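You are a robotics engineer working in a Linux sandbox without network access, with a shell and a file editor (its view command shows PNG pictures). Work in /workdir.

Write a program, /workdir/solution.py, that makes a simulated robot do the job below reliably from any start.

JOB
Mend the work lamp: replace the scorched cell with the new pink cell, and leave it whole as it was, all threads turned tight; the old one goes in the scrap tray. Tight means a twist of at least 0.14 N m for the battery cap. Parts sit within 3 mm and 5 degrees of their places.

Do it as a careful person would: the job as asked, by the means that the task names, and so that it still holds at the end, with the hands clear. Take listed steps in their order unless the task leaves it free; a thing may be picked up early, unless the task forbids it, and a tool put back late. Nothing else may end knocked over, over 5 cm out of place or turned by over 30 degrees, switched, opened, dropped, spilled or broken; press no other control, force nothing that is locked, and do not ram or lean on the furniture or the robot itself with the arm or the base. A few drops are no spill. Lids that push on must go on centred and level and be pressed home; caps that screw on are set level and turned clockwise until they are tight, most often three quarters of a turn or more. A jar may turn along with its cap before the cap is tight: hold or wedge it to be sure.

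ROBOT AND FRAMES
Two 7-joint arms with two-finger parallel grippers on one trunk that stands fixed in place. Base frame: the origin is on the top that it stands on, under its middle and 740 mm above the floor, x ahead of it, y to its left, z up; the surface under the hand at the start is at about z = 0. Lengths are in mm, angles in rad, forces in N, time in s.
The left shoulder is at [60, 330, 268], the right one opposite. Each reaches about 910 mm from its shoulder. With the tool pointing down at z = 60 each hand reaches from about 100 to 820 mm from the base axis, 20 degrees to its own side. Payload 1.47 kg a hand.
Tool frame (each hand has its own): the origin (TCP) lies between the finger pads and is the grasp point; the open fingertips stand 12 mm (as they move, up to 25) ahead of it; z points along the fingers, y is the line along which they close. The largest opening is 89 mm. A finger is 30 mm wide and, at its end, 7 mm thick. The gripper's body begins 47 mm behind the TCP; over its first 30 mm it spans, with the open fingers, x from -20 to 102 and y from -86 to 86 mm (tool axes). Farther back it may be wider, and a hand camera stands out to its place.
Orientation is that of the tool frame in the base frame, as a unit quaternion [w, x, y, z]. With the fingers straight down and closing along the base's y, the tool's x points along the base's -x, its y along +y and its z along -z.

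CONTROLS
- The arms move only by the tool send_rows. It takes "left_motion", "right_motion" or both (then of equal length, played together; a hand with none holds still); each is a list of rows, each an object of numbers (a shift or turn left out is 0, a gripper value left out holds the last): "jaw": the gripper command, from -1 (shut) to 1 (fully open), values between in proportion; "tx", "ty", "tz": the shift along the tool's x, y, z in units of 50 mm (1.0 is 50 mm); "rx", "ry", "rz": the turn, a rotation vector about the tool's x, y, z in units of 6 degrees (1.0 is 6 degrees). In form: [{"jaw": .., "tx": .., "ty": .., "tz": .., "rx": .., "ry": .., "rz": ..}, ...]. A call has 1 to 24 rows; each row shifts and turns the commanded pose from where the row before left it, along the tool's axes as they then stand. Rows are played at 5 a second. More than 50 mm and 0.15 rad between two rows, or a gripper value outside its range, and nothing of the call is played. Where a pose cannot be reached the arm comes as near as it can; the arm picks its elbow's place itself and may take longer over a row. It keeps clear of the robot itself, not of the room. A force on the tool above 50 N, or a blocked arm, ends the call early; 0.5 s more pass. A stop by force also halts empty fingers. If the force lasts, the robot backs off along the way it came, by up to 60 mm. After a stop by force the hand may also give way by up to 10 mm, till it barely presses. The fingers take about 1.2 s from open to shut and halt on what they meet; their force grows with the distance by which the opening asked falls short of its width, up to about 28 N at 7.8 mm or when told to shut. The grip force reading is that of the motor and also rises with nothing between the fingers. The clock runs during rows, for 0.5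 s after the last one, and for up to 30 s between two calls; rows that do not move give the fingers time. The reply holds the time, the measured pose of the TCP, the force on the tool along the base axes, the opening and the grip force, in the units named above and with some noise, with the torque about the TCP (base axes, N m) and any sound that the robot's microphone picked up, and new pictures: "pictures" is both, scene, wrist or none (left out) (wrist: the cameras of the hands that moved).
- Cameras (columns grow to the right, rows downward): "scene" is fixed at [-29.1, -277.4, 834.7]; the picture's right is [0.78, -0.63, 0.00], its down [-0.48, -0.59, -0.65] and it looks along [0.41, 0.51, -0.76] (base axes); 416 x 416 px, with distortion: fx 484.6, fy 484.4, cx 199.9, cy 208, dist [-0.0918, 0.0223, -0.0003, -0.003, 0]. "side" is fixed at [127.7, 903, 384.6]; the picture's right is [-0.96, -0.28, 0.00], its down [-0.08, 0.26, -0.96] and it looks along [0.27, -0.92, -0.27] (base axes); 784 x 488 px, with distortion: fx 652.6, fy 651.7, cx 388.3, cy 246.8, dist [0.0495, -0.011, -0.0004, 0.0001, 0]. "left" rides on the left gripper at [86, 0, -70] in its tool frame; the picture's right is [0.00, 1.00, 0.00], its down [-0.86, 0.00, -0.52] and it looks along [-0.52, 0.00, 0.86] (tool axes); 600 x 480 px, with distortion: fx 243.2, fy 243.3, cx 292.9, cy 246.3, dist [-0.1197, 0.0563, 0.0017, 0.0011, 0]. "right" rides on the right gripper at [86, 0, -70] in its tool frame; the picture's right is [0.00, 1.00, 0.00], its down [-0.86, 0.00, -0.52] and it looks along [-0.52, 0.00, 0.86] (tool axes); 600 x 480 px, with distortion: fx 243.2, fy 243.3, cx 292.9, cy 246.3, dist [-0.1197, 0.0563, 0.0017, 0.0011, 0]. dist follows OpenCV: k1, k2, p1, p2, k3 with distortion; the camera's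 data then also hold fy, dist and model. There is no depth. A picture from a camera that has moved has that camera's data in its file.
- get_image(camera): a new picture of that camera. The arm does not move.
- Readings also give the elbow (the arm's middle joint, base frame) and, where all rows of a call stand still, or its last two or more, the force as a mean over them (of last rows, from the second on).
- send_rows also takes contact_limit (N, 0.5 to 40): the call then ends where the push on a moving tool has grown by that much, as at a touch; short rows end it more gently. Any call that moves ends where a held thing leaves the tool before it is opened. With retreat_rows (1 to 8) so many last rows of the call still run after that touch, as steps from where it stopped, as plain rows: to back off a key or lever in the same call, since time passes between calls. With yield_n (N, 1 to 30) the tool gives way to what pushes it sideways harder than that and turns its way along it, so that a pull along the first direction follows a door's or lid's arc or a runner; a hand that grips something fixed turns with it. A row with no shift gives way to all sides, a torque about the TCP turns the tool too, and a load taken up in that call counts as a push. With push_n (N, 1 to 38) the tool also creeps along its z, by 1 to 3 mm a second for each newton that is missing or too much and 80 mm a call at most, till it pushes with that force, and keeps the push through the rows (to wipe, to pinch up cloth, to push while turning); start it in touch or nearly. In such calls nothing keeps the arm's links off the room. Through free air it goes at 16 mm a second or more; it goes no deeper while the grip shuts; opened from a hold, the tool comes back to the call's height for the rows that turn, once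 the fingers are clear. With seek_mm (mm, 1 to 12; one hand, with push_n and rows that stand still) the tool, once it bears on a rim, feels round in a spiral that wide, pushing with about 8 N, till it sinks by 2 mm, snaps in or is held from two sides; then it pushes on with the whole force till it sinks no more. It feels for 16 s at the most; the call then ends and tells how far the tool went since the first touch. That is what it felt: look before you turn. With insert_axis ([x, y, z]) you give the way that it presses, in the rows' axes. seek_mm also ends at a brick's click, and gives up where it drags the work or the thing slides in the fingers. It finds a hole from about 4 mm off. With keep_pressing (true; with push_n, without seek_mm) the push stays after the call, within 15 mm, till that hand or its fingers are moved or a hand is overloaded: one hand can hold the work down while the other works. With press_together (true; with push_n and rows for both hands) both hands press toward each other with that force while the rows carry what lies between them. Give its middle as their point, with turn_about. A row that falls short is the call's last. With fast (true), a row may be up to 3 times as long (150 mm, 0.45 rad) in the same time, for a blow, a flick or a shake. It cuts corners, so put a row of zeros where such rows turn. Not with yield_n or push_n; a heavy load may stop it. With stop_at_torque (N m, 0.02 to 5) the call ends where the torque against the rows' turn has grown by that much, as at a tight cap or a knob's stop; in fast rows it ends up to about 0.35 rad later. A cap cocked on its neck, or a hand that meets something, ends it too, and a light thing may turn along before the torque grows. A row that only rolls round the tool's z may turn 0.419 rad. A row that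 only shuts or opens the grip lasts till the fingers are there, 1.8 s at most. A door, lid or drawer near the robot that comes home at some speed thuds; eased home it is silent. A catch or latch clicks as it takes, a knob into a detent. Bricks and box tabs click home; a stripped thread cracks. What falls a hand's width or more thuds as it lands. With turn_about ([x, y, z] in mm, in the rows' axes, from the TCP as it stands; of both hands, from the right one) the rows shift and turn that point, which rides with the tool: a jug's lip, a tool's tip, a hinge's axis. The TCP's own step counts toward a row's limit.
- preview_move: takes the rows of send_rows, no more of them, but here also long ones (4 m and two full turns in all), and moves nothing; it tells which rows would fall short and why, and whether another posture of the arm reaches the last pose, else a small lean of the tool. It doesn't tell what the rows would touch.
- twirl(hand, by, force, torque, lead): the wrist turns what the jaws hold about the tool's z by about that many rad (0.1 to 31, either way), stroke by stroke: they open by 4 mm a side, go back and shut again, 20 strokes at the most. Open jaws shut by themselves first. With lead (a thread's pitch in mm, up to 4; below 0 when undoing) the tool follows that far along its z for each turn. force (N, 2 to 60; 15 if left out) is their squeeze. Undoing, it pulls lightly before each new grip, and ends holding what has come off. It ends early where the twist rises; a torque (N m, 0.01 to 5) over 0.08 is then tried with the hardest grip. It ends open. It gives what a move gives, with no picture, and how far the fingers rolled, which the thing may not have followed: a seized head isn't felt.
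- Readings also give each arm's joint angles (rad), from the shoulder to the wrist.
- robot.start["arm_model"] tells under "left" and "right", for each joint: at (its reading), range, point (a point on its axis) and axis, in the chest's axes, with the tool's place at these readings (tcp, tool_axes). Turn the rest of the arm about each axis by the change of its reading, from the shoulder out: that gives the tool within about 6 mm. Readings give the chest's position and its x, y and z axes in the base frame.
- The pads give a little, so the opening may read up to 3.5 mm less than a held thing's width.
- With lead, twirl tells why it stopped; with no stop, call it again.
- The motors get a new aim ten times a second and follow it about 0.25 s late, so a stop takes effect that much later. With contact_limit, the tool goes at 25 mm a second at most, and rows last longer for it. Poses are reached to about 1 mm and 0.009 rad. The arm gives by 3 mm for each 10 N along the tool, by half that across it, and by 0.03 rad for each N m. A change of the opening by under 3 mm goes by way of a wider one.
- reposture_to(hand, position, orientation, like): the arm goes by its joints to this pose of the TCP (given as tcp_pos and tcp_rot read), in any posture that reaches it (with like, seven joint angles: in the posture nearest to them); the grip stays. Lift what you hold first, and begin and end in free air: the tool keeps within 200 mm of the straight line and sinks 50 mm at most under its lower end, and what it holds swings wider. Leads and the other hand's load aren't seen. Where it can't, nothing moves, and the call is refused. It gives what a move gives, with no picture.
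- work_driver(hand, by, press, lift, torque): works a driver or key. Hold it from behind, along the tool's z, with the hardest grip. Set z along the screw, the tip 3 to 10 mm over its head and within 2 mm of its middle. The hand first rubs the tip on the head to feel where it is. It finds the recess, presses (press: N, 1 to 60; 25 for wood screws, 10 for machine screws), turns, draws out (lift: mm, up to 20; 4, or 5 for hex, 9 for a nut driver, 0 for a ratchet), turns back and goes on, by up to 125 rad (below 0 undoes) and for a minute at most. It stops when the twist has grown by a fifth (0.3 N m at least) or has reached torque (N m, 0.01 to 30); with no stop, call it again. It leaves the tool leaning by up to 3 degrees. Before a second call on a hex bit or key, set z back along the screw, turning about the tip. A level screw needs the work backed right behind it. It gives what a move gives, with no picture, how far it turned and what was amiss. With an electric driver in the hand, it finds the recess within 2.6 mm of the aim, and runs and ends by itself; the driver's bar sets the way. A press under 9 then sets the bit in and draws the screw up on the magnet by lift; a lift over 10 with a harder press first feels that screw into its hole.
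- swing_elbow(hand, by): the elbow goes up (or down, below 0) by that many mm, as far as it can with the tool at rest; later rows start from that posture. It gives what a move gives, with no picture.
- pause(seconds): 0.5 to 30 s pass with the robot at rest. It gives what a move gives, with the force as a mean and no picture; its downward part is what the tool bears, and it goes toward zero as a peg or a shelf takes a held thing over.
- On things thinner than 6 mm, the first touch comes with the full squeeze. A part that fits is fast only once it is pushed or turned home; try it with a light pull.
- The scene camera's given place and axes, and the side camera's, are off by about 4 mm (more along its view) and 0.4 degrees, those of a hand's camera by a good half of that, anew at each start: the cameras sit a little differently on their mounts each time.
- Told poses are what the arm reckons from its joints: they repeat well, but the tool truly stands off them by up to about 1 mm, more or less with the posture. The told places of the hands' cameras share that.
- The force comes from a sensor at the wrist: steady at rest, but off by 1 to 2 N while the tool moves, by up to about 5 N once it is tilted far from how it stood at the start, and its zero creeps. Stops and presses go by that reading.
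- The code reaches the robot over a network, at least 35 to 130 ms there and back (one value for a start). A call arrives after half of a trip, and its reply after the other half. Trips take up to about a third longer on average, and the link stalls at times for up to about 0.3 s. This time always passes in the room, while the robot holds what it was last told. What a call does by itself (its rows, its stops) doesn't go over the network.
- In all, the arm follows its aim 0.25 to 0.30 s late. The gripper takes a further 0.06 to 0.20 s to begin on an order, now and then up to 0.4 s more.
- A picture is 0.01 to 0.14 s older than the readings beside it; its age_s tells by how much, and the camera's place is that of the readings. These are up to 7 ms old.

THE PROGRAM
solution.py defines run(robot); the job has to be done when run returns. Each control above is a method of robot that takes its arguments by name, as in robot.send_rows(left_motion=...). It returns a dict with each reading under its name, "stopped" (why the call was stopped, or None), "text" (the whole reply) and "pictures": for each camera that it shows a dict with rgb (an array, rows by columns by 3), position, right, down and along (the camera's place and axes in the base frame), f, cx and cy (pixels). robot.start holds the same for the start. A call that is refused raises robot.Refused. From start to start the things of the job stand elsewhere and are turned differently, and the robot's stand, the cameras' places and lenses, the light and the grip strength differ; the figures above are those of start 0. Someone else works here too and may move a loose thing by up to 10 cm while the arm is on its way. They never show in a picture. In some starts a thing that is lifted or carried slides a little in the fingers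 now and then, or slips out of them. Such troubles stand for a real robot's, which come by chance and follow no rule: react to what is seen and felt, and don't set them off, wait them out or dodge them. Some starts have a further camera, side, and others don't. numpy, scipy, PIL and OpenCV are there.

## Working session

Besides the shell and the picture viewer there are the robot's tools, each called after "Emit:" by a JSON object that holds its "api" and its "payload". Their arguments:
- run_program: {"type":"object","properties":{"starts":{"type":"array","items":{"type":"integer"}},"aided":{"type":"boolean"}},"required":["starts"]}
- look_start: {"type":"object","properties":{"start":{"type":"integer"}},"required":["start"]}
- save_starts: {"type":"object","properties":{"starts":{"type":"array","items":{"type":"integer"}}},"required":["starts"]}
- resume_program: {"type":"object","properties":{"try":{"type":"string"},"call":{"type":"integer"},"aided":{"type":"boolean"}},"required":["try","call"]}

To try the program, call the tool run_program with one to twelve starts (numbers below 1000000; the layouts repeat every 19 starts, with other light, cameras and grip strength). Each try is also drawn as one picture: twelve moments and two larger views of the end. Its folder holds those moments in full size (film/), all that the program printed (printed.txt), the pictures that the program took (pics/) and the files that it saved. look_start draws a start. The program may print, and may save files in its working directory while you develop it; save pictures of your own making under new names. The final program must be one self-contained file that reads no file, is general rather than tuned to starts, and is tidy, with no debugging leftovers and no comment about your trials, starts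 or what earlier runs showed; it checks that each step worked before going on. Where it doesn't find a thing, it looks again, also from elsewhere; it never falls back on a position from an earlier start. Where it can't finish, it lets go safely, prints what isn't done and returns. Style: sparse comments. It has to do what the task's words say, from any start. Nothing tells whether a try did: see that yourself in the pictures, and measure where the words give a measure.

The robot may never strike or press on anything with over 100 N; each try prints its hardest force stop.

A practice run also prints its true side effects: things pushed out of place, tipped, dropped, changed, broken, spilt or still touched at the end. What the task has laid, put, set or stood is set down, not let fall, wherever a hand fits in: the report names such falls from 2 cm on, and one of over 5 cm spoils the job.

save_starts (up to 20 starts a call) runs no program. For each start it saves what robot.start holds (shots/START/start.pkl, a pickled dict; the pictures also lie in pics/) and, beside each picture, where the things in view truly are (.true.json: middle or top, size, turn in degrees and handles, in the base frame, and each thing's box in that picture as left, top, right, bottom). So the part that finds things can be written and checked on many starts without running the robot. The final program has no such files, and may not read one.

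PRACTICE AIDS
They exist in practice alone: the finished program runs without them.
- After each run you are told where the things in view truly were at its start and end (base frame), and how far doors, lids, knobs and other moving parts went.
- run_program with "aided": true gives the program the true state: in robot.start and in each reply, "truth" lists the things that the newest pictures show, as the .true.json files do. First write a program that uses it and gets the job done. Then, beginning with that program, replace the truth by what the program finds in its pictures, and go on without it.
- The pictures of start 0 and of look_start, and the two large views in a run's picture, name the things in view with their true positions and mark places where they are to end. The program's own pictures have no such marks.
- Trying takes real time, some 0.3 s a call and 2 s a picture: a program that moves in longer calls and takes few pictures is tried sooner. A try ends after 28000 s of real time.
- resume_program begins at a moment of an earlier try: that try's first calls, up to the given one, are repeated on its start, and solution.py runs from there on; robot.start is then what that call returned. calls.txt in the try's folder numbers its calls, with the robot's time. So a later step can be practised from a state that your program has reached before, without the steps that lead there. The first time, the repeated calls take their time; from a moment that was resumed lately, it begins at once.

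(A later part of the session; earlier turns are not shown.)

```bash
cd /workdir && cat src/c_job.py
```

```text
# ---------------------------------------------------------------- looking and handling

class Worker:
    """The right hand, with what it knows of the bench."""

    def __init__(self, robot):
        self.robot, self.hand = robot, Hand(robot, "right")
        self.gains, self.mount = balance(robot.start["pictures"]["right"]["rgb"]), np.zeros(6)
        self.plan = Plan()
        self.lamp = self.tray = self.held = None
        self.parts = {}

    @property
    def carried(self):
        return self.held.carried(self.hand.pos, self.hand.axes)

    def heights(self, without=None):
        solids = [part.points for kind, part in self.parts.items() if kind is not without]
        if self.lamp:
            solids += [self.lamp.place(LAMP_BODY), self.lamp.neck(0) + prism(14, 14, 14, (NECK_TOP,))]
        if self.tray:
            rim = self.tray.place(prism(*TRAY_HALF, 0, (TRAY_HEIGHT,), 1))
            solids += [rim[[i - 1, i]] for i in range(4)]
        heights = self.plan.ground.copy()
        if without in self.parts:
            own = morph(Plan.footprint(self.parts[without].points), cv2.MORPH_DILATE, 1 if without is NEW_CELL else 15)
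            heights[own] = BOARD_Z * self.plan.board[own]
        for solid in solids:
            heights = np.maximum(heights, Plan.footprint(solid) * np.float32(solid[:, 2].max()))
        return cv2.dilate(heights, np.ones((3, 3)))

    def shortfalls(self, poses, opening, without=None):
        """By how much each pose would have to rise for the hand and its load to be clear."""
        points = hand_points(opening)
        if self.held and without is None:
            points = np.vstack([points, self.held.points, (self.held.points + self.held.centre) / 2])
        heights = self.heights(without)
        places = (pose.pos + points @ pose.axes.T for pose in poses)
        return np.array([np.max(heights[Plan.index(place)] - place[:, 2]) for place in places])

    def travel(self, goal):
        """Goes up, across above everything on the way, and down to the goal."""
        hand = self.hand
        start = hand.pose
        path = start.route_to(goal)
        needed = np.array([pose.pos[2] for pose in path]) + self.shortfalls(path, hand.width) + 8
        needed = ndimage.maximum_filter1d(needed, 7)
        if not self.held:
            needed = np.maximum(needed + 10, TRAVEL_Z)
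        needed[[0, -1]] = np.maximum(needed[[0, -1]], [start.pos[2], goal.pos[2]])
        levels = np.minimum(np.maximum.accumulate(needed), np.maximum.accumulate(needed[::-1])[::-1])
        across = [pose.at_height(z) for pose, z in zip(path, levels)]
        for leg in (across[:1], across, [goal]):
            if hand.pose.rows_to(leg[-1], 10) > 0.15:
                hand.pass_through(leg, 18.0 if self.held else 35.0)

    def above(self, point, z):
        """A pose with the camera on the robot's side, where the lights do not glare."""
        return Pose(at(point, z), min(np.pi, self.hand.outward(point) + WRIST_RANGE - 10 * DEG))

    def look(self, pose=None):
        if pose:
            self.travel(pose.shifted(UP * max(self.shortfalls([pose], self.hand.width)[0] + 6, 0)))
            if not self.held:
                self.hand.keep_elbow_up()
        view = View(self.robot.get_image(camera="right")["pictures"]["right"], self.gains, self.mount)
        view.hidden = self.hand.covers(view)
        return view

    def past_load(self, view):
        if self.held:
            view.hidden |= morph(view.silhouette(self.carried.points), cv2.MORPH_DILATE, 9)
        return view

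    def surveys(self, around):
        """Views from high up: first over the given point, then from places round it."""
        for dx, dy in ((0, 0), (-40, -150), (-40, 150), (-130, 0), (40, 0), (-40, -300), (-40, 300)):
            reach = np.clip(around[:2] + [dx, dy], [220, -300], [370, 300]) - self.hand.shoulder[:2]
            spot = self.hand.shoulder[:2] + unit(reach) * np.clip(np.linalg.norm(reach), 280, SURVEY_REACH)
            view = self.past_load(self.look(self.above(at(spot, 0), SURVEY_Z)))
            self.plan.add(view)
            yield view

    def search_lamp(self):
        for view in self.surveys(self.lamp.foot if self.lamp else self.hand.pos):
            found = find_lamp(view)
            if found:
                self.lamp = found[0]
                return
        raise Setback("the lamp is not in sight")

    def look_at_lamp(self):
        """Updates the lamp's pose from a close view."""
        for turned in (0, 40 * DEG, 80 * DEG):
            pose = self.above(self.lamp.neck(0), TRAVEL_Z)
            pose.azimuth -= turned
            view = self.look(pose.shifted(-30 * heading(pose.azimuth)))
            found = find_lamp(view)
            if found:
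                moved, self.lamp = apart(found[0].neck(0), self.lamp.neck(0)), found[0]
                if moved < 15:
                    return view
            else:
                self.search_lamp()
        raise Setback("the lamp cannot be measured")

    def inspect(self, guess):
        pose = self.above(guess.centre, max(TRAVEL_Z, guess.high + 62))
        views = [self.look(Pose(pose.pos, pose.azimuth - 75 * DEG)), self.look(pose)]
        part = measure_part(views, guess)
        if part:
            self.parts[part.kind] = part
        return part

    def locate(self, kind):
        """Measures a part where it was last seen, or else searches the bench for it."""
        last = self.parts.get(kind)
        part = last and self.inspect(last)
        if part:
            return part
        self.parts.pop(kind, None)
        tried = []
        for view in self.surveys(last.centre if last else self.lamp.foot):
            for guess in spot_parts(view, kind, self.plan):
                if sum(apart(guess.centre, spot) < 20 for spot in tried) < 2:
                    tried.append(guess.centre)
                    part = self.inspect(guess)
                    if part:
                        return part
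        raise Setback(f"the {kind.name} is not in sight")

    def check_grip(self, kind):
        if not -3.5 < self.hand.width - 2 * kind.radius < 2.5:
            raise Setback(f"the {kind.name} is not between the fingers")

    def grip(self, part, pose, opening):
        """Closes in on a part along the fingers and grips it."""
        hand, way = self.hand, pose.axes[:, 2]
        lead = FINGER_TIP + 15 - np.min((part.points - pose.pos) @ way)
        hand.set_jaws(opening)
        self.travel(pose.shifted(-lead * way))
        in_bore = part.kind is not CAP and apart(part.centre, self.lamp.neck(0)) < 6
        if not in_bore and agreement(self.look(), part) < 0.4:
            raise Setback(f"the {part.kind.name} is no longer where it was")
        if hand.feel((lead - 3) * way) and (pose.pos - hand.pos) @ way > 6:
            hand.shift(-20 * way)
            raise Setback(f"the fingers met something on their way to the {part.kind.name}")
        hand.feel(-1.5 * way if hand.stopped else pose.pos - hand.pos)
        self.shut_on(part)

    def shut_on(self, part):
        hand = self.hand
        hand.tare()
        hand.set_jaws(0)
        self.check_grip(part.kind)
        self.held = part.relative_to(hand.pos, hand.axes)
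        self.held.centre[1] = 0
        self.held.axis = unit(self.held.axis * [1, 0, 1])
        self.parts.pop(part.kind, None)

    def roomiest(self, poses, opening, without):
        """The first of the poses that is clear, or else the one nearest to it."""
        poses = [pose for pose in poses if self.hand.can_turn_to(pose)]
        return poses[np.argmin(np.maximum(self.shortfalls(poses, opening, without), 0))]

    def take(self, part):
        """Grips a part from above, at the turn of the hand that leaves it most room."""
        kind = part.kind
        usual = self.above(part.centre, 0).azimuth
        if abs(part.axis[2]) > np.cos(5 * DEG):
            opening, azimuths = 2 * kind.radius + 18, usual - np.arange(0, 360, 30) * DEG
        else:
            opening, azimuths = 2 * kind.radius + 10, bearing(part.axis) + np.array([0, np.pi])
        if part.stands:
            upper = part.centre + part.axis * np.sign(part.axis[2]) * (kind.length - kind.grip_depth) / 2
            spots = [at(upper, part.high - kind.grip_depth)]
        else:
            spots = [part.centre + part.axis * kind.length * t - 7.5 * UP for t in (0, 0.2, -0.2, 0.4, -0.4)]
        poses = [self.hand.pose_at(spot + FINGER_TIP * UP, azimuth) for spot in spots
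                 for azimuth in sorted(azimuths, key=lambda a: abs(wrap(a - usual)))]
        self.grip(part, self.roomiest(poses, opening, kind), opening)

    def holding_at(self, centre, azimuth, standing=True):
        """The pose that holds the load upright (or level) with its centre at the given point."""
        x, _, z = self.held.axis
        tilt = np.arctan2(-x, z) if standing else np.arctan2(z, x)
        pose = self.hand.pose_at(centre, azimuth, wrap(2 * tilt) / 2)
        return pose.shifted(-pose.axes @ self.held.centre)

    def release(self):
        hand, part = self.hand, self.carried
        hand.set_jaws(2 * part.kind.radius + 14)
        self.held, self.parts[part.kind] = None, part
        way = hand.axes[:, 2]
        hand.shift(way * min(np.min((part.points - hand.pos) @ way) - FINGER_TIP - 12, -10))

    def set_down(self, pose):
        """Carries the load to where it should come to rest, and lowers it until it does."""
        kind = self.held.kind
        self.travel(pose.shifted(15 * UP))
        self.check_grip(kind)
        self.hand.feel(-35 * UP)
        self.check_grip(kind)
        self.release()

    def workable(self, poses, opening, without=None):
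        return all(map(self.hand.can_turn_to, poses)) and self.shortfalls(poses, opening, without).max() < 1

    def park(self, then_tip=False):
        """Sets the load down on a near, bare spot of the board that leaves the hand room."""
        kind, standing = self.held.kind, self.carried.stands
        room = ndimage.distance_transform_edt(self.plan.bare & (self.heights() <= BOARD_Z))[::5, ::5] * Plan.CELL
        spots = Plan.GRID[::5, ::5]
        cost = np.linalg.norm(spots - self.hand.pos[:2], axis=2) - 6 * np.minimum(room, 55)
        for spot in spots[room > 25][np.argsort(cost[room > 25])][:100]:
            centre = at(spot, BOARD_Z + (kind.length / 2 if standing else kind.radius))
            for azimuth in self.above(centre, 0).azimuth - np.arange(0, 300, 30) * DEG:
                poses = [self.holding_at(centre, azimuth, standing)]
                if then_tip:
                    part = self.held.carried(poses[0].pos, poses[0].axes)
                    poses += self.tipping_poses(part, azimuth if standing else bearing(-part.axis))
                if self.workable(poses, 2 * kind.radius + 28, kind):
                    self.set_down(poses[0])
                    return
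        raise Setback("there is no free place on the board")

    def tipping_poses(self, part, azimuth):
        """Where to grip a part, and where to set it down a quarter turn nearer to upright."""
        now, then = (part.kind.length / 2, part.kind.radius)[::1 if part.stands else -1]
        up, back = max(28.5 - now, now - 10), max(31 - then, then - 10)
        first = self.hand.pose_at(part.centre + up * UP - back * heading(azimuth), azimuth, 55 * DEG)
        second = part.centre + (then - now + back) * UP + up * heading(azimuth)
        return [first, Pose(second, first.azimuth, -35 * DEG)]

    def upright(self, kind):
        """Finds a part and, where it lies or is upside down, stands it the right way up."""
        opening = 2 * kind.radius + 18
        for _ in range(5):
            part = self.locate(kind)
            if part.stands and part.axis[2] > 0:
                return part
            azimuths = np.arange(180, -180, -45) * DEG if part.stands else [bearing(-part.axis)]
            choices = (self.tipping_poses(part, azimuth) for azimuth in azimuths)
            poses = next((poses for poses in choices if self.workable(poses, opening, kind)), None)
            if poses:
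                self.grip(part, poses[0], opening)
                self.set_down(self.holding_at(self.held.carried(poses[1].pos, poses[1].axes).centre,
                                              poses[1].azimuth, not part.stands))
            else:
                self.take(part)
                self.park(then_tip=True)
        raise Setback(f"the {kind.name} cannot be stood up")

    def let_go(self):
        """Sets down whatever is still held and lifts the open hand clear."""
        hand = self.hand
        for last_try in (False, False, True):
            try:
                hand.wait(1.0)
                if self.held and hand.width < 12:
                    self.parts[self.held.kind], self.held = self.carried, None
                if self.held and (last_try or self.is_in_lamp(self.carried)):
                    hand.screw(0, 0)
                    hand.feel(-hand.pos[2] * UP, 5.0)
                    self.release()
                elif self.held:
                    self.park()
                hand.set_jaws(max(hand.width + 6, 40))
                hand.shift(UP * max(TRAVEL_Z - hand.pos[2], 0), step=25)
                hand.unwind()
                return
            except (Setback, self.robot.Refused) as trouble:
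                print(f"Setback: {trouble}")

    def is_in_lamp(self, part):
        rim = self.lamp.neck(NECK_TOP)
        return apart(part.centre, rim) < 8 and part.low < rim[2] + (1 if part.kind is CAP else -8)


# ---------------------------------------------------------------- the job

class Mender(Worker):
    """Each step looks first, returns True where it finds its work done, and else does some of it."""

    def __init__(self, robot):
        super().__init__(robot)
        self.home = None
        self.turns_out = 0.0
        self.threaded, self.tightened = True, False

    def clear_left_hand(self):
        left = Hand(self.robot, "left")
        left.pass_through([Pose(left.shoulder + [280, 230, 90], left.pose.azimuth)])
        return True

    def study_lamp(self):
        """Finds the lamp, and from views all round it the hand camera's mount error."""
        view = self.look()
        self.plan.add(view)
        found = find_lamp(view)
        self.lamp = found[0] if found else self.lamp
        self.search_lamp()
        sightings = []
        for degrees, z in ((135, 200), (135, 140), (45, 140), (-45, 140), (-135, 140), (-45, 200), (45, 200)):
            azimuth = self.hand.outward(self.lamp.foot) + degrees * DEG
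            view = self.look(Pose(at(self.lamp.neck(0), z) - 20 * heading(azimuth), azimuth))
            found = find_lamp(view)
            if found:
                self.lamp = found[0]
                sightings.append((view, *found[1:]))
        if len(sightings) < 4:
            raise Setback("the lamp shows in too few views")
        lamp, mount, misfit = calibrate(self.lamp, sightings)
        if misfit > 1.0:
            raise Setback("the views of the lamp do not agree")
        self.lamp, self.home, self.mount = lamp, lamp, mount
        self.parts = {CAP: self.cap_on_neck(), OLD_CELL: self.cell_in_lamp(OLD_CELL)}
        return True

    def study_bench(self):
        for view in self.surveys(self.lamp.foot):
            self.tray = find_tray(view) or self.tray
            for guess in spot_parts(view, NEW_CELL, self.plan)[:1]:
                self.parts[NEW_CELL] = guess
            if self.tray and NEW_CELL in self.parts:
                return True
        raise Setback(f"the {'pink cell' if self.tray else 'scrap tray'} is not in sight")

    def cap_on_neck(self):
        height = np.clip(CAP_SEAT + THREAD_PITCH * self.turns_out, CAP_SEAT, CAP_LOOSE)
        return Part(CAP, self.lamp.neck(height + CAP.length / 2), UP)

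    def cell_in_lamp(self, kind):
        return Part(kind, self.lamp.neck(BORE_FLOOR + kind.length / 2), UP)

    def wound_up(self, direction):
        """The grip on the cap from which the wrist has a whole stroke, clockwise for direction 1."""
        cap = self.cap_on_neck()
        return Pose(at(cap.centre, cap.high - CAP.grip_depth + FINGER_TIP),
                    self.hand.outward(cap.centre) + direction * WRIST_RANGE)

    def grip_cap(self, direction):
        self.grip(self.cap_on_neck(), self.wound_up(direction), 2 * CAP.radius + 18)

    def turn_cap(self, angle, push, **options):
        """Turns the cap clockwise by up to that angle, after a new grip where the stroke is used up."""
        hand, direction = self.hand, np.sign(angle)
        left = direction * (hand.pose.azimuth - self.wound_up(-direction).azimuth)
        if left < min(abs(angle), 10 * DEG):
            pose, left = self.wound_up(direction), 2 * WRIST_RANGE
            hand.screw(0, 0)
            hand.set_jaws(2 * CAP.radius + 14)
            self.held = None
            hand.pass_through([pose.shifted(6 * UP), pose.shifted(3 * UP)], 3.0)
            hand.pass_through([pose])
            self.shut_on(self.cap_on_neck())
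        for _ in range(2):
            if hand.push < push or hand.force[2] < push - 4:
                hand.screw(0, push)
        before = hand.pose.azimuth
        hand.screw(direction * min(abs(angle), left), push, **options)
        self.turns_out += (hand.pose.azimuth - before) / (2 * np.pi)
        self.check_grip(CAP)

    def cap_lifts(self):
        """Whether the cap comes up without the lamp's weight on it."""
        hand = self.hand
        hand.screw(0, 0)
        hand.shift(4 * UP, step=1.5)
        self.check_grip(CAP)
        if hand.force[2] > -1.2:
            return True
        hand.shift(-4 * UP, step=1.5)
        return False

    def unscrew_cap(self):
        self.grip_cap(-1)
        self.tightened = False
        for degrees in (4, 8, 14, 24):
            self.turn_cap(-degrees * DEG, HOLD_FIRM)
        for _ in range(50):
            self.turn_cap(-50 * DEG, HOLD_DOWN)
            if self.turns_out > THREAD_TURNS + 0.15 and self.cap_lifts():
                self.threaded = False
                self.park()
                return
        raise Setback("the cap does not come off")

    def remove_cap(self):
        view = self.look_at_lamp()
        if self.turns_out and agreement(view, self.cap_on_neck()) < 0.4:
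            cap = self.locate(CAP)
            self.threaded = False
            if apart(cap.centre, self.lamp.neck(0)) > 40 and cap.low < 40:
                return True
            self.take(cap)
            self.park()
        else:
            self.unscrew_cap()
        return False

    def look_at_tray(self):
        """Updates the tray's pose from a view right above it."""
        for _ in range(3):
            view = self.past_load(self.look(self.above(self.tray.foot, TRAVEL_Z)))
            tray, before = find_tray(view), self.tray
            self.tray = tray or next(filter(None, map(find_tray, self.surveys(before.foot))), before)
            if tray and apart(tray.foot, before.foot) < 15:
                return view
        raise Setback("the scrap tray is not in sight")

    def lay_in_tray(self):
        """A cell that hangs from the fingers is tilted onto its side, where the arm has room for that."""
        self.look_at_tray()
        floor = self.tray.place([0, 0, TRAY_FLOOR])
        poses = []
        for tilt in (62, 56, 0) if self.carried.stands else (0,):
            for degrees in np.r_[60:151:10, 50:-151:-10]:
                pose = self.hand.pose_at(floor, self.hand.outward(floor) + degrees * DEG, tilt * DEG)
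                cell = self.held.carried(pose.pos, pose.axes)
                poses.append(pose.shifted(floor - at(cell.centre, cell.low)))
        self.set_down(self.roomiest(poses, 2 * OLD_CELL.radius + 24, OLD_CELL))

    def scrap_old_cell(self):
        if not self.threaded and cell_in_bore(self.look_at_lamp(), self.lamp) is OLD_CELL:
            cell = self.cell_in_lamp(OLD_CELL)
        elif holds_old_cell(self.look_at_tray(), self.tray):
            return True
        else:
            cell = self.locate(OLD_CELL)
        self.take(cell)
        self.lay_in_tray()
        return holds_old_cell(self.look_at_tray(), self.tray)

    def bring_over_neck(self):
        """Carries the load over the lamp and looks where both are."""
        hand, kind = self.hand, self.held.kind
        for _ in range(3):
            neck = self.lamp.neck(NECK_TOP)
            pose = self.holding_at(neck + UP * (kind.length / 2 + 14), self.above(neck, 0).azimuth)
            view = self.look(pose.at_height(max(pose.pos[2], TRAVEL_Z + 15)))
            self.check_grip(kind)
            seen = fit_held(view, self.held, hand.pos, hand.axes)
            if kind is NEW_CELL and seen and np.linalg.norm(seen.foot - self.held.foot) > 3.5:
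                self.held = seen
            found = find_lamp(self.past_load(view))
            if not found:
                self.search_lamp()
                continue
            self.lamp = found[0]
            if apart(neck, self.lamp.neck(0)) < 3:
                return
        raise Setback("the lamp cannot be measured")

    def line_up(self, point):
        """Brings the load's foot above a point in short steps, which leave the least error."""
        for height in (11, 8, 5):
            centre = point + (height + self.held.kind.length / 2) * UP
            self.hand.pass_through([self.holding_at(centre, self.hand.pose.azimuth)], 10.0)

    def finds_bore(self, taps):
        self.bring_over_neck()
        mouth = self.lamp.neck(NECK_TOP)
        for radius, degrees in taps:
            self.line_up(mouth + radius * heading(self.hand.pose.azimuth + degrees * DEG))
            self.hand.feel(-18 * UP, 2.5)
            self.check_grip(NEW_CELL)
            if self.is_in_lamp(self.carried):
                return True
        return False

    def fit_new_cell(self):
        if cell_in_bore(self.look_at_lamp(), self.lamp) is NEW_CELL:
            self.parts[NEW_CELL] = self.cell_in_lamp(NEW_CELL)
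            return True
        self.take(self.upright(NEW_CELL))
        if not (self.finds_bore(NEAR_TAPS) or self.finds_bore(WIDE_TAPS)):
            raise Setback("the pink cell does not find the bore")
        self.hand.feel(-50 * UP, 6.0)
        if self.carried.low > self.lamp.neck(BORE_FLOOR + 12)[2]:
            raise Setback("the pink cell sticks in the bore")
        self.release()
        return False

    def set_cap_on(self, cap):
        self.take(cap)
        self.bring_over_neck()
        self.line_up(self.lamp.neck(BORE_FLOOR + NEW_CELL.length))
        self.hand.feel(-34 * UP)
        self.check_grip(CAP)
        self.release()

    def straighten_lamp(self):
        """By its seated cap, slides the lamp back from where the screwing has nudged it."""
        found = find_lamp(self.past_load(self.look()))
        if found and apart(found[0].neck(0), self.home.neck(0)) < 12:
            self.hand.screw(0, 0)
            self.hand.shift(self.home.neck(0) - found[0].neck(0), 2.0, wrap(found[0].yaw - self.home.yaw))
            self.lamp = self.home

    def screw_cap_tight(self):
        hand = self.hand
        if not self.threaded:
            self.turns_out = THREAD_TURNS
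        self.grip_cap(1)
        self.threaded = True
        for _ in range(40):
            self.turn_cap(50 * DEG, HOLD_DOWN, stop_at_torque=0.07)
            if hand.stopped or hand.twist > 0.09:
                self.straighten_lamp()
                if self.pulls_tight():
                    self.tightened = True
                    hand.screw(0, 0)
                    self.release()
                    return
        raise Setback("the cap does not get tight")

    def pulls_tight(self):
        """Turns on in small steps until the twist is there; False where the cap runs freely again."""
        twists = [0.0]
        for _ in range(20):
            self.turn_cap((2 if max(twists) > 0.15 else 3) * DEG, HOLD_FIRM)
            twists.append(self.hand.twist)
            if twists[-1] > TIGHT_TORQUE:
                return True
            if len(twists) > 7 and max(twists) < 0.09:
                return False
        raise Setback("the twist on the cap does not grow")

    def close_lamp(self):
        self.look_at_lamp()
        cap = self.locate(CAP) if self.threaded else self.upright(CAP)
        height = cap.low - self.lamp.foot[2]
        centred = apart(cap.centre, self.lamp.neck(0)) < 2.6 and abs(cap.axis[2]) > np.cos(5 * DEG)
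        if self.tightened and centred and height < CAP_SEAT + 2.0:
            return True
        if not self.tightened and centred and height < CAP_LOOSE + 3:
            self.screw_cap_tight()
        elif self.threaded:
            self.turns_out = max(self.turns_out, 0.0)
            self.unscrew_cap()
        else:
            self.set_cap_on(cap)
        return False

    def attempt(self, step):
        for _ in range(12):
            try:
                if step():
                    return True
            except (Setback, self.robot.Refused) as trouble:
                print(f"Setback: {trouble}")
                self.let_go()
        return False


def run(robot):
    mender = Mender(robot)
    steps = [("moving the left hand aside", mender.clear_left_hand),
             ("finding the lamp", mender.study_lamp),
             ("finding the tray and the pink cell", mender.study_bench),
             ("taking the battery cap off", mender.remove_cap),
             ("putting the scorched cell in the scrap tray", mender.scrap_old_cell),
             ("putting the pink cell in the lamp", mender.fit_new_cell),
             ("screwing the cap back on tight", mender.close_lamp),
             ("checking the scrap tray", mender.scrap_old_cell)]
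    for number, (_, step) in enumerate(steps):
        if not mender.attempt(step):
            print("Not done: " + "; ".join(name for name, _ in steps[number:]))
            return
    print("The lamp is mended.")
```

```bash
cd /workdir && cat src/a_vision.py
```

```text
"""Replaces the work lamp's scorched cell. Lengths are in mm, angles in rad, forces in N."""
from dataclasses import dataclass

import cv2
import numpy as np
from scipy import ndimage
from scipy.optimize import least_squares
from scipy.spatial.transform import Rotation

DEG = np.pi / 180
UP = np.array([0.0, 0.0, 1.0])

BOARD_COLOUR = np.array([80.0, 57.0, 46.0])
BOARD_Z, HOLDER_HEIGHT = 10.0, 17.0
TRAY_HALF, TRAY_HEIGHT, TRAY_FLOOR = (60.0, 50.0), 30.0, 4.0
# Heights above the lamp's foot.
BORE_FLOOR, NECK_TOP, CAP_SEAT, CAP_LOOSE = 8.0, 60.0, 54.3, 59.0
NECK_OFFSET = 22.0
THREAD_TURNS, THREAD_PITCH = 3.0, 1.5
TIGHT_TORQUE = 0.205
# Pressing the cap down this hard keeps the lamp from turning along.
HOLD_DOWN, HOLD_FIRM = 10.0, 13.5
# Where to feel for the bore round its measured middle: distance and degrees.
NEAR_TAPS = [(0, 0)] + [(1.3, d) for d in (0, 180, 60, 240, 120, 300)]
WIDE_TAPS = NEAR_TAPS[:3] + [(2.6, d) for d in (0, 180, 30, 210, 330, 150, 90, 270)]


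# ---------------------------------------------------------------- geometry

def turn(rotvec):
    return cv2.Rodrigues(np.asarray(rotvec, float))[0]


def unit(v):
    return np.asarray(v, float) / max(np.linalg.norm(v), 1e-9)


def heading(angle):
    return np.array([np.cos(angle), np.sin(angle), 0.0])


def bearing(v):
    return float(np.arctan2(v[1], v[0]))


def wrap(angle):
    return (angle + np.pi) % (2 * np.pi) - np.pi


def at(point, z):
    return np.array([point[0], point[1], z], float)


def apart(a, b):
    return float(np.hypot(a[0] - b[0], a[1] - b[1]))


def axes_along(axis):
    x = unit(np.cross(axis, np.eye(3)[np.argmin(np.abs(axis))]))
    return np.c_[x, np.cross(axis, x), axis]


def corners(xs, ys, zs):
    return np.array([(x, y, z) for x in xs for y in ys for z in zs], float)


def prism(half_x, half_y, radius, levels, steps=8):
    """Points round an upright box with rounded corners, at the given heights."""
    a = (np.arange(4 * steps) + 0.5) * np.pi / (2 * steps)
    x = np.sign(np.cos(a)) * (half_x - radius) + radius * np.cos(a)
    y = np.sign(np.sin(a)) * (half_y - radius) + radius * np.sin(a)
    return np.vstack([np.c_[x, y, np.full(len(a), z)] for z in levels])


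LAMP_BODY = np.vstack([prism(45.1 - inset, 26.1 - inset, 6.3 - inset, (rise, 53.9 - rise), 3)
                       for inset, rise in ((0, 4.3), (1.35, 1.35), (4.3, 0))])
LAMP_BUTTON = prism(6.7, 6.7, 6.7, (53.9, 55.8)) + [-25.8, 6.2, 0]


class Kind:
    def __init__(self, name, colour, radius, length, grip_depth):
        self.name, self.colour, self.radius, self.length, self.grip_depth = name, colour, radius, length, grip_depth
        self.points = prism(radius, radius, radius, (-length / 2, length / 2))


CAP = Kind("battery cap", "black", 17.5, 29.0, 20.0)
NEW_CELL = Kind("pink cell", "pink", 10.5, 69.5, 14.0)
OLD_CELL = Kind("scorched cell", "scorched", 10.5, 69.5, 14.0)


@dataclass
class Part:
    """A cylinder; its axis points to a cell's plus end or the cap's closed end."""
    kind: Kind
    centre: np.ndarray
    axis: np.ndarray

    @property
    def points(self):
        return self.centre + self.kind.points @ axes_along(self.axis).T

    @property
    def foot(self):
        return self.centre - self.axis * self.kind.length / 2

    @property
    def low(self):
        return float(self.points[:, 2].min())

    @property
    def high(self):
        return float(self.points[:, 2].max())

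    @property
    def stands(self):
        return abs(self.axis[2]) > np.cos(25 * DEG)

    def carried(self, pos, axes):
        return Part(self.kind, pos + axes @ self.centre, axes @ self.axis)

    def relative_to(self, pos, axes):
        return Part(self.kind, axes.T @ (self.centre - pos), axes.T @ self.axis)


@dataclass
class Box:
    """The lamp or the tray: the middle of its foot and the bearing of its long side."""
    foot: np.ndarray
    yaw: float

    def place(self, points):
        return self.foot + np.asarray(points, float) @ turn(UP * self.yaw).T


class Lamp(Box):
    def neck(self, height):
        return self.place([NECK_OFFSET, 0, height])


# ---------------------------------------------------------------- pictures

def balance(rgb):
    """Channel gains that bring the brown board to its reference colour."""
    soft = cv2.GaussianBlur(np.asarray(rgb, np.float32), (0, 0), 1.5)
    r, g, b = np.moveaxis(soft / (soft.sum(axis=2, keepdims=True) + 1), 2, 0)
    brown = (r - g > 0.07) & (r - g < 0.24) & (g - b > -0.02) & (g - b < 0.14) & (soft[..., 0] > 40)
    if brown.sum() < 2000:
        return np.ones(3, np.float32)
    return (BOARD_COLOUR / np.median(soft[brown], axis=0)).astype(np.float32)


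def morph(mask, operation, size):
    kernel = cv2.getStructuringElement(cv2.MORPH_ELLIPSE, (size, size))
    return cv2.morphologyEx(mask.astype(np.uint8), operation, kernel).astype(bool)


def colours(rgb):
    """For each colour, a mask and a score that is high inside things of that colour."""
    r, g, b = np.moveaxis(cv2.GaussianBlur(rgb, (0, 0), 0.9), 2, 0)
    total = r + g + b + 1
    masks = {
        "yellow": (g - b > 0.18 * total) & (g > 40) & (r > g),
        "pink": (r + b - 2 * g > 0.15 * total) & (r + b - 2 * g > 26) & (r > b),
        "black": ((total < 165) & (g > 0.82 * r) & (np.maximum(g, b) < r + 10)) | (total < 70),
        "board": (r - g > 0.07 * total) & (r - g < 0.2 * total) & (g > b) & (g - b < 0.13 * total) & (r > 36),
        "grey": (total > 120) & (abs(r - g) + abs(g - b) < 0.09 * total),
        "white": total > 420,
    }
    # The cap's flanks mirror the yellow lamp.
    masks["black"] |= (r < 70) & (g > 0.74 * r) & (g < r) & (b > 0.25 * r) & (g - b > 0.56 * (r - b))
    tinted = (r - b > 0.14 * total) & ~morph(masks["yellow"] & (g > 75), cv2.MORPH_DILATE, 7)
    masks["amber"] = tinted & (g - b > 0.46 * (r - b)) & (r > g) & (g < 85)
    masks["warm"] = (r - b > 0.08 * total) & (r < 105)
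    on_grey = masks["warm"] & (cv2.blur(masks["grey"].astype(np.float32), (71, 71)) > 0.58)
    burnt = morph(masks["amber"] | tinted & masks["warm"] & (b < 0.42 * r) | on_grey, cv2.MORPH_OPEN, 2)
    masks["scorched"] = morph(morph(burnt, cv2.MORPH_CLOSE, 7), cv2.MORPH_OPEN, 7)
    r, g, b = np.moveaxis(rgb, 2, 0)
    scores = {"yellow": (r + g) / 2 - b, "pink": r + b - 2 * g, "black": -r,
              "scorched": masks["scorched"].astype(np.float32)}
    return masks, scores


class View:
    """A picture with its camera; mount corrects the camera's told pose (shift, then turn)."""

    def __init__(self, picture, gains, mount=np.zeros(6)):
        self.rgb = np.asarray(picture["rgb"], np.float32) * gains
        self.masks, self.scores = colours(self.rgb)
        self.hidden = np.zeros(self.rgb.shape[:2], bool)
        self.told_pos = np.array(picture["position"], float)
        self.told_axes = np.array([picture["right"], picture["down"], picture["along"]], float).T
        f = picture["f"]
        self.lens = np.array([[f, 0, picture["cx"]], [0, picture.get("fy", f), picture["cy"]], [0, 0, 1]], float)
        self.dist = np.array(picture.get("dist", np.zeros(5)), float)
        self.set_mount(mount)

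    def set_mount(self, mount):
        self.pos = self.told_pos + self.told_axes @ mount[:3]
        self.axes = self.told_axes @ turn(mount[3:])

    def project(self, points):
        q = (np.atleast_2d(points) - self.pos) @ self.axes
        x, y = np.clip(q[:, :2] / np.maximum(q[:, 2:], 1.0), -4, 4).T
        k1, k2, p1, p2, k3 = self.dist
        r2 = x * x + y * y
        radial = 1 + r2 * (k1 + r2 * (k2 + r2 * k3))
        u = x * radial + 2 * p1 * x * y + p2 * (r2 + 2 * x * x)
        v = y * radial + p1 * (r2 + 2 * y * y) + 2 * p2 * x * y
        return np.c_[u, v] * np.diag(self.lens)[:2] + self.lens[:2, 2]

    def on_level(self, pixels, z):
        flat = cv2.undistortPoints(np.array(pixels, float).reshape(-1, 1, 2), self.lens, self.dist)[:, 0]
        rays = np.c_[flat, np.ones(len(flat))] @ self.axes.T
        return self.pos + rays * ((z - self.pos[2]) / np.minimum(rays[:, 2:], -0.05))

    def outline(self, points):
        pixels = self.project(points)
        return pixels[cv2.convexHull(pixels.astype(np.float32), returnPoints=False)[:, 0]]

    def silhouette(self, points):
        polygon = np.round(self.outline(points) * 8).astype(np.int32)
        return cv2.fillConvexPoly(np.zeros(self.hidden.shape, np.uint8), polygon, 1, shift=3).astype(bool)

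    def mask(self, colour):
        return self.masks[colour] & ~self.hidden

    def edges(self, blob, colour):
        """Sub-pixel points on the convex stretches of a blob's outline."""
        contours = cv2.findContours(blob.astype(np.uint8), cv2.RETR_EXTERNAL, cv2.CHAIN_APPROX_NONE)[0]
        contour = max(contours, key=len)
        hull = cv2.convexHull(contour)
        points = contour[::1 + len(contour) // 160, 0].astype(float)
        keep = np.all((points > 3) & (points < np.array(blob.shape[::-1]) - 4), axis=1)
        keep &= outside_by(hull[:, 0].astype(float), points) > -2.5
        keep &= sample(morph(self.hidden, cv2.MORPH_DILATE, 3).astype(np.float32), points) < 0.5
        points = points[keep]
        soft = cv2.GaussianBlur(cv2.fillConvexPoly(np.zeros(blob.shape, np.float32), hull, 1), (0, 0), 2)
        normals = np.stack([sample(soft, points - d) - sample(soft, points + d) for d in np.eye(2)], axis=1)
        normals = (normals / (np.linalg.norm(normals, axis=1, keepdims=True) + 1e-9))[:, None]
        steps = np.arange(-3, 3.6, 0.25)
        line = points[:, None] + steps[:, None] * normals
        score = cv2.GaussianBlur(self.scores[colour], (0, 0), 0.6)
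        fall = sample(score, line - 0.6 * normals) - sample(score, line + 0.6 * normals)
        weight = np.maximum(fall - 0.6 * fall.max(axis=1, keepdims=True), 0) + 1e-9
        return points + normals[:, 0] * (weight @ steps / weight.sum(axis=1))[:, None]


def sample(image, pixels):
    return ndimage.map_coordinates(image, [pixels[..., 1], pixels[..., 0]], order=1, mode="nearest")


def outside_by(polygon, pixels):
    side = np.roll(polygon, -1, axis=0) - polygon
    normal = np.c_[side[:, 1], -side[:, 0]] / (np.linalg.norm(side, axis=1, keepdims=True) + 1e-12)
    return (pixels @ normal.T - (polygon * normal).sum(axis=1)).max(axis=1)


def blobs(mask, least):
    count, labels, stats, _ = cv2.connectedComponentsWithStats(mask.astype(np.uint8))
    area = stats[:, cv2.CC_STAT_AREA]
    return [labels == i for i in sorted(range(1, count), key=lambda i: -area[i])[:16] if area[i] >= least]


def pixels_of(blob):
    return np.argwhere(blob)[:, ::-1].astype(float)


def share(mask, region):
    return float((mask & region).sum() / max(region.sum(), 1))


def solve(residuals, start, scale, spread=0.6):
    return least_squares(residuals, start, x_scale=scale, loss="cauchy", f_scale=spread, ftol=1e-4, max_nfev=30)


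# ---------------------------------------------------------------- finding the lamp

def lamp_residuals(lamp, view, body, button):
    return np.r_[outside_by(view.outline(lamp.place(LAMP_BODY)), body),
                 outside_by(view.outline(lamp.place(LAMP_BUTTON)), button)]


def fit_lamp(view, body, button, z):
    spot = view.on_level(button.mean(axis=0), z + LAMP_BUTTON[:, 2].mean())[0]

    def residuals(p):
        return lamp_residuals(Lamp(at(p, z), p[2]), view, body, button)

    starts = [at(spot - turn(UP * yaw) @ LAMP_BUTTON.mean(axis=0), yaw) for yaw in np.arange(-180, 180, 10) * DEG]
    start = min(starts, key=lambda p: np.abs(residuals(p)).mean())
    fit = solve(residuals, solve(residuals, start, [1, 1, 0.03], 3).x, [1, 1, 0.03], 0.5)
    near = np.abs(fit.fun[:len(body)]) < max(1.8, 0.022 * np.ptp(body, axis=0).max())
    return float(near.mean()), Lamp(at(fit.x, z), wrap(fit.x[2]))


def find_lamp(view, z=BOARD_Z):
    """The lamp, and the edges of its yellow body and black button; None if it is not seen."""
    best, found = 0.65, None
    for blob in blobs(view.mask("yellow"), 500)[:6]:
        for hole in blobs(ndimage.binary_fill_holes(blob) & ~blob, 10)[:4]:
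            size = 4 * view.on_level(pixels_of(hole), z + 55)[:, :2].std(axis=0)
            if size.min() < 5.5 or size.max() > 17:
                continue
            body, button = view.edges(blob, "yellow"), view.edges(hole, "black")
            if len(body) < 30 or len(button) < 8:
                continue
            match, lamp = fit_lamp(view, body, button, z)
            if match > best:
                best, found = match, (lamp, body, button)
    return found


def calibrate(lamp, sightings):
    """The lamp's pose and the hand camera's mount error that best explain several views."""
    def posed(p):
        return Lamp(at(p, lamp.foot[2]), wrap(p[2]))

    def residuals(p):
        for view, _, _ in sightings:
            view.set_mount(p[3:])
        return np.concatenate([p[3:6] / 3, p[6:] / 0.005] + [lamp_residuals(posed(p), *seen) for seen in sightings])

    scale = [1, 1, 0.02, 1, 1, 1, 0.005, 0.005, 0.005]
    rough = solve(residuals, np.r_[lamp.foot[:2], lamp.yaw, np.zeros(6)], scale, 3).x
    best = solve(residuals, rough, scale, 0.4).x
    residuals(best)
    misfit = max(np.median(np.abs(lamp_residuals(posed(best), *seen))) for seen in sightings)
    return posed(best), best[3:], misfit


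# ---------------------------------------------------------------- finding the cells and the cap

def agreement(view, part):
    """How well (0 to 1) the part's colour fills its silhouette and stops at its outline."""
    shape = view.silhouette(part.points)
    inner = morph(shape, cv2.MORPH_ERODE, 3) & ~view.hidden
    band = morph(shape, cv2.MORPH_DILATE, 11) & ~morph(shape, cv2.MORPH_DILATE, 5) & ~view.hidden
    if inner.sum() < max(40, 0.4 * cv2.contourArea(view.outline(part.points).astype(np.float32))):
        return 0.0
    if part.kind is OLD_CELL and share(view.masks["amber"], inner) < 0.12:
        return 0.0
    mask = view.mask(part.kind.colour)
    return share(mask, inner) ** 2 * (1 - share(mask, band))


def fit_part(part, sightings, lean=True):
    """The pose near the given one whose outline best runs through the edges seen."""
    frame = axes_along(part.axis)[:, :2]

    def posed(p):
        return Part(part.kind, p[:3], unit(part.axis + frame @ p[3:]) if lean else part.axis)

    def residuals(p):
        points = posed(p).points
        return np.concatenate([outside_by(view.outline(points), edges) for view, edges in sightings])

    count = 5 if lean else 3
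    start, scale = np.r_[part.centre, 0, 0][:count], [1, 1, 1, 0.03, 0.03][:count]
    fit = solve(residuals, solve(residuals, start, scale, 4).x, scale)
    return fit.cost, posed(fit.x)


def fit_resting(view, kind, edges, pixel, yaw):
    """From one view, a part that stands (yaw None) or lies at about the board's height."""
    z = BOARD_Z - 2 + (kind.length / 2 if yaw is None else kind.radius)

    def posed(p):
        return Part(kind, at(p, z), UP if yaw is None else heading(p[2]))

    def residuals(p):
        return outside_by(view.outline(posed(p).points), edges)

    return posed(solve(residuals, at(view.on_level(pixel, z)[0], yaw or 0.0), [1, 1, 0.03], 1.5).x)


def spot_parts(view, kind, plan):
    """Likely places of a part in one picture, the best first."""
    found = []
    for blob in blobs(view.mask(kind.colour), 80):
        pixels, edges = pixels_of(blob), view.edges(blob, kind.colour)
        flat = view.on_level(pixels, BOARD_Z + kind.radius)[:, :2]
        spread, directions = np.linalg.eigh(np.cov(flat.T))
        if len(edges) < 12 or spread[0] < (0.35 * kind.radius) ** 2 or spread[1] > 60 ** 2:
            continue
        if not plan.is_open(flat.mean(axis=0)):
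            continue
        thickest = np.unravel_index(np.argmax(ndimage.distance_transform_edt(blob)), blob.shape)[::-1]
        ends = pixels[np.argsort(flat @ directions[:, 1])]
        third = len(ends) // 3
        seeds = (pixels.mean(axis=0), thickest, ends[:third].mean(axis=0), ends[-third:].mean(axis=0))
        best = (0.0, None)
        for seed in seeds:
            for yaw in (None, bearing(directions[:, 1])):
                part = fit_resting(view, kind, edges, seed, yaw)
                best = max(best, (agreement(view, part), part), key=lambda pair: pair[0])
            if best[0] > 0.75:
                break
        if best[0] > 0.4:
            found.append(best)
    return [part for _, part in sorted(found, key=lambda pair: -pair[0])]


def edges_near(view, part):
    shape = view.silhouette(part.points)
    mask = view.mask(part.kind.colour) & morph(shape, cv2.MORPH_DILATE, 61 if part.kind is NEW_CELL else 21)
    blob = max(blobs(mask, 100), key=lambda b: share(b, shape), default=None)
    if blob is None or share(blob, shape) < 0.2:
        return None
    edges = view.edges(blob, part.kind.colour)
    return edges if len(edges) >= 15 else None


def face_colour(view, points):
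    pixels = view.project(points)
    return np.array([sample(view.rgb[..., i], pixels) for i in range(3)]).T


def plus_end_vote(view, cell):
    """Above 0 where the red band lies at the end that the axis points to."""
    toward = view.pos - cell.centre
    side = unit(toward - cell.axis * (toward @ cell.axis)) * cell.kind.radius
    redness = []
    for sign in (1, -1):
        rgb = face_colour(view, cell.centre + side + sign * np.arange(20, 32)[:, None] * cell.axis)
        redness.append(np.max((rgb[:, 0] - rgb[:, 1:].max(axis=1)) / (rgb.sum(axis=1) + 30)))
    return redness[0] - redness[1]


def closed_end_vote(view, cap):
    """Above 0 where the cap's plain, closed face lies at the end that the axis points to."""
    facing = unit(view.pos - cap.centre) @ cap.axis
    middle = cap.centre + np.sign(facing) * cap.axis * CAP.length / 2
    disc = np.vstack([prism(r, r, r, (0,), 4) for r in (4, 8, 12)]) @ axes_along(cap.axis).T
    dark, bright = np.percentile(face_colour(view, middle + disc).sum(axis=1), [15, 85])
    return facing ** 3 * (1 if dark > 0.6 * bright else -1)


def measure_part(views, guess):
    """A part's pose from close views; None unless they all agree with it."""
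    sightings = [(view, edges_near(view, guess)) for view in views]
    sightings = [(view, edges) for view, edges in sightings if edges is not None]
    if len(sightings) < 2:
        return None
    kind = guess.kind
    upright_cost, part = fit_part(Part(kind, guess.centre, UP), sightings, lean=False)
    axes = [guess.axis] + [heading(yaw) for yaw in np.arange(0, 180, 45) * DEG]
    cost, leaning = min((fit_part(Part(kind, guess.centre, axis), sightings) for axis in axes), key=lambda f: f[0])
    if abs(leaning.axis[2]) < np.cos(6 * DEG) and cost < 0.75 * upright_cost:
        part = leaning
    if sorted(agreement(view, part) for view, _ in sightings)[-2] < 0.55 or not -6 < part.low < 100:
        return None
    misfit = np.concatenate([outside_by(view.outline(part.points), edges) for view, edges in sightings])
    if np.median(np.abs(misfit)) > (3.0 if kind is OLD_CELL else 1.4):
        return None
    vote = closed_end_vote if kind is CAP else plus_end_vote
    if kind is not OLD_CELL and sum(vote(view, part) for view, _ in sightings) < 0:
        part.axis = -part.axis
    return part


def fit_held(view, held, pos, axes):
    """A held part in tool axes, from the hand's picture; flat pads leave it one plane to move in."""
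    edges = edges_near(view, held.carried(pos, axes))
    if edges is None:
        return None

    def posed(p):
        return Part(held.kind, p[:3], turn([p[3], p[4], 0]) @ held.axis)

    def residuals(p):
        points = posed(p).carried(pos, axes).points
        return np.r_[outside_by(view.outline(points), edges), p[1], 100 * p[3]]

    scale = [1, 1, 1, 0.03, 0.03]
    part = posed(solve(residuals, solve(residuals, np.r_[held.centre, 0, 0], scale, 4).x, scale).x)
    return part if agreement(view, part.carried(pos, axes)) > 0.5 else None


def cell_in_bore(view, lamp):
    """Which cell's end stands out of the lamp's open neck; None if the yellow lamp shows there."""
    top = lamp.neck(BORE_FLOOR + NEW_CELL.length)
    ring = view.silhouette(prism(10, 10, 10, (0,)) + top) & ~view.silhouette(prism(6, 6, 6, (0,)) + top)
    if share(view.masks["pink"], ring) > 0.6:
        return NEW_CELL
    return None if share(view.masks["yellow"], ring) > 0.3 else OLD_CELL


# ---------------------------------------------------------------- the bench from above

class Plan:
    """A top view of the bench on a grid: where the board is bare, and how high the rest stands."""
    CELL = 2.0
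    ORIGIN = np.array([0.0, -700.0])
    GRID = np.stack(np.mgrid[0:400, 0:700], axis=-1) * CELL + ORIGIN

    def __init__(self):
        self.bare, self.table, self.dark, self.board = np.zeros((4,) + self.GRID.shape[:2], bool)
        self.ground = np.zeros(self.bare.shape, np.float32)

    def add(self, view):
        seen = self.lay(view, ~view.hidden, BOARD_Z) > 0.9
        flat = view.masks["grey"] & ~view.masks["white"] | morph(view.masks["pink"], cv2.MORPH_DILATE, 7)
        self.bare[seen] = self.lay(view, view.masks["board"], BOARD_Z)[seen] > 0.5
        self.table[seen] = self.lay(view, flat, 0)[seen] > 0.5
        self.dark[seen] = self.lay(view, view.masks["black"], BOARD_Z + HOLDER_HEIGHT / 2)[seen] > 0.5
        patches = blobs(morph(self.bare, cv2.MORPH_OPEN, 5), 2000)
        if patches:
            self.board = self.footprint(self.GRID[np.any(patches, axis=0)])
        # Other things are taken for heaps that rise from their edges.
        level = morph(morph(self.table, cv2.MORPH_OPEN, 5) | self.board, cv2.MORPH_CLOSE, 9)
        clutter = ~ndimage.binary_propagation(self.board, mask=level)
        self.ground[:] = np.minimum(2 * self.CELL * ndimage.distance_transform_edt(clutter), 280)
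        self.ground[self.board] = BOARD_Z
        self.ground[self.board & morph(self.dark, cv2.MORPH_OPEN, 5)] += HOLDER_HEIGHT

    def is_open(self, point):
        """Whether a point is on the board, or near it and not deep among other things."""
        cell = self.index(point)
        distance = ndimage.distance_transform_edt(~self.board)[cell] * self.CELL
        return point[0] > 130 and self.ground[cell] < 50 and distance < 200

    @classmethod
    def lay(cls, view, image, z):
        points = np.c_[cls.GRID.reshape(-1, 2), np.full(cls.GRID[..., 0].size, z)]
        pixels = view.project(points).reshape(cls.GRID.shape).astype(np.float32)
        return cv2.remap(image.astype(np.float32), pixels, None, cv2.INTER_LINEAR)

    @classmethod
    def index(cls, points):
        cells = np.round((np.atleast_2d(points)[:, :2] - cls.ORIGIN) / cls.CELL).astype(np.int32)
        return tuple(np.clip(cells, 0, np.array(cls.GRID.shape[:2]) - 1).T)

    @classmethod
    def footprint(cls, points):
        hull = cv2.convexHull(np.array(cls.index(points)[::-1], np.int32).T.copy())
        return cv2.fillConvexPoly(np.zeros(cls.GRID.shape[:2], np.uint8), hull, 1).astype(bool)


def holds_old_cell(view, tray):
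    inside = view.silhouette(tray.place(prism(*np.subtract(TRAY_HALF, 7), 8, (TRAY_HEIGHT,))))
    return share(morph(view.mask("warm") & inside, cv2.MORPH_OPEN, 7), inside) > 0.02


def find_tray(view):
    """The place where all four sides of the tray's bright rim show, round a grey floor."""
    light = np.log(cv2.GaussianBlur(view.rgb[..., 2], (0, 0), 0.7) + 15)
    images = (light, np.where(view.hidden, 0.6, view.masks["grey"]), ~view.hidden)
    layers = np.dstack([Plan.lay(view, image, BOARD_Z + TRAY_HEIGHT) for image in images])
    layers[..., 2] = morph(layers[..., 2] > 0.9, cv2.MORPH_ERODE, 9)
    long, short = (int(half / Plan.CELL) for half in TRAY_HALF)
    best, tray = 0.6, None
    for degrees in range(0, 180, 3):
        warp = cv2.getRotationMatrix2D((350, 200), degrees, 1) + [[0, 0, 0], [0, 0, 150]]
        light, grey, seen = cv2.split(cv2.warpAffine(layers, warp, (700, 700)))
        sides = []
        for axis, half, run in ((0, long, (2 * short - 8, 1)), (1, short, (1, 2 * long - 8))):
            before, after = np.roll(light, 3, axis), np.roll(light, -3, axis)
            rim = np.clip((light - (before + after) / 2) / 0.2, 0, 1)
            rim = cv2.blur(cv2.dilate(rim, np.ones((3, 3))) * seen + 0.55 * (1 - seen), run)
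            sides += [np.roll(rim, half, axis), np.roll(rim, -half, axis)]
        floor = np.minimum(cv2.blur(grey, (2 * short - 10, 2 * long - 10)) / 0.75, 1)
        score = cv2.blur(floor ** 2 * (np.mean(sides, axis=0) + np.min(sides, axis=0)) / 2, (2, 2))
        row, column = np.unravel_index(np.argmax(score), score.shape)
        if score[row, column] > best:
            back = cv2.invertAffineTransform(warp)[::-1]
            middle = back @ [column - 0.5, row - 0.5, 1] * Plan.CELL + Plan.ORIGIN
            best, tray = score[row, column], Box(at(middle, BOARD_Z), bearing(back[:, 1]))
    return tray
```

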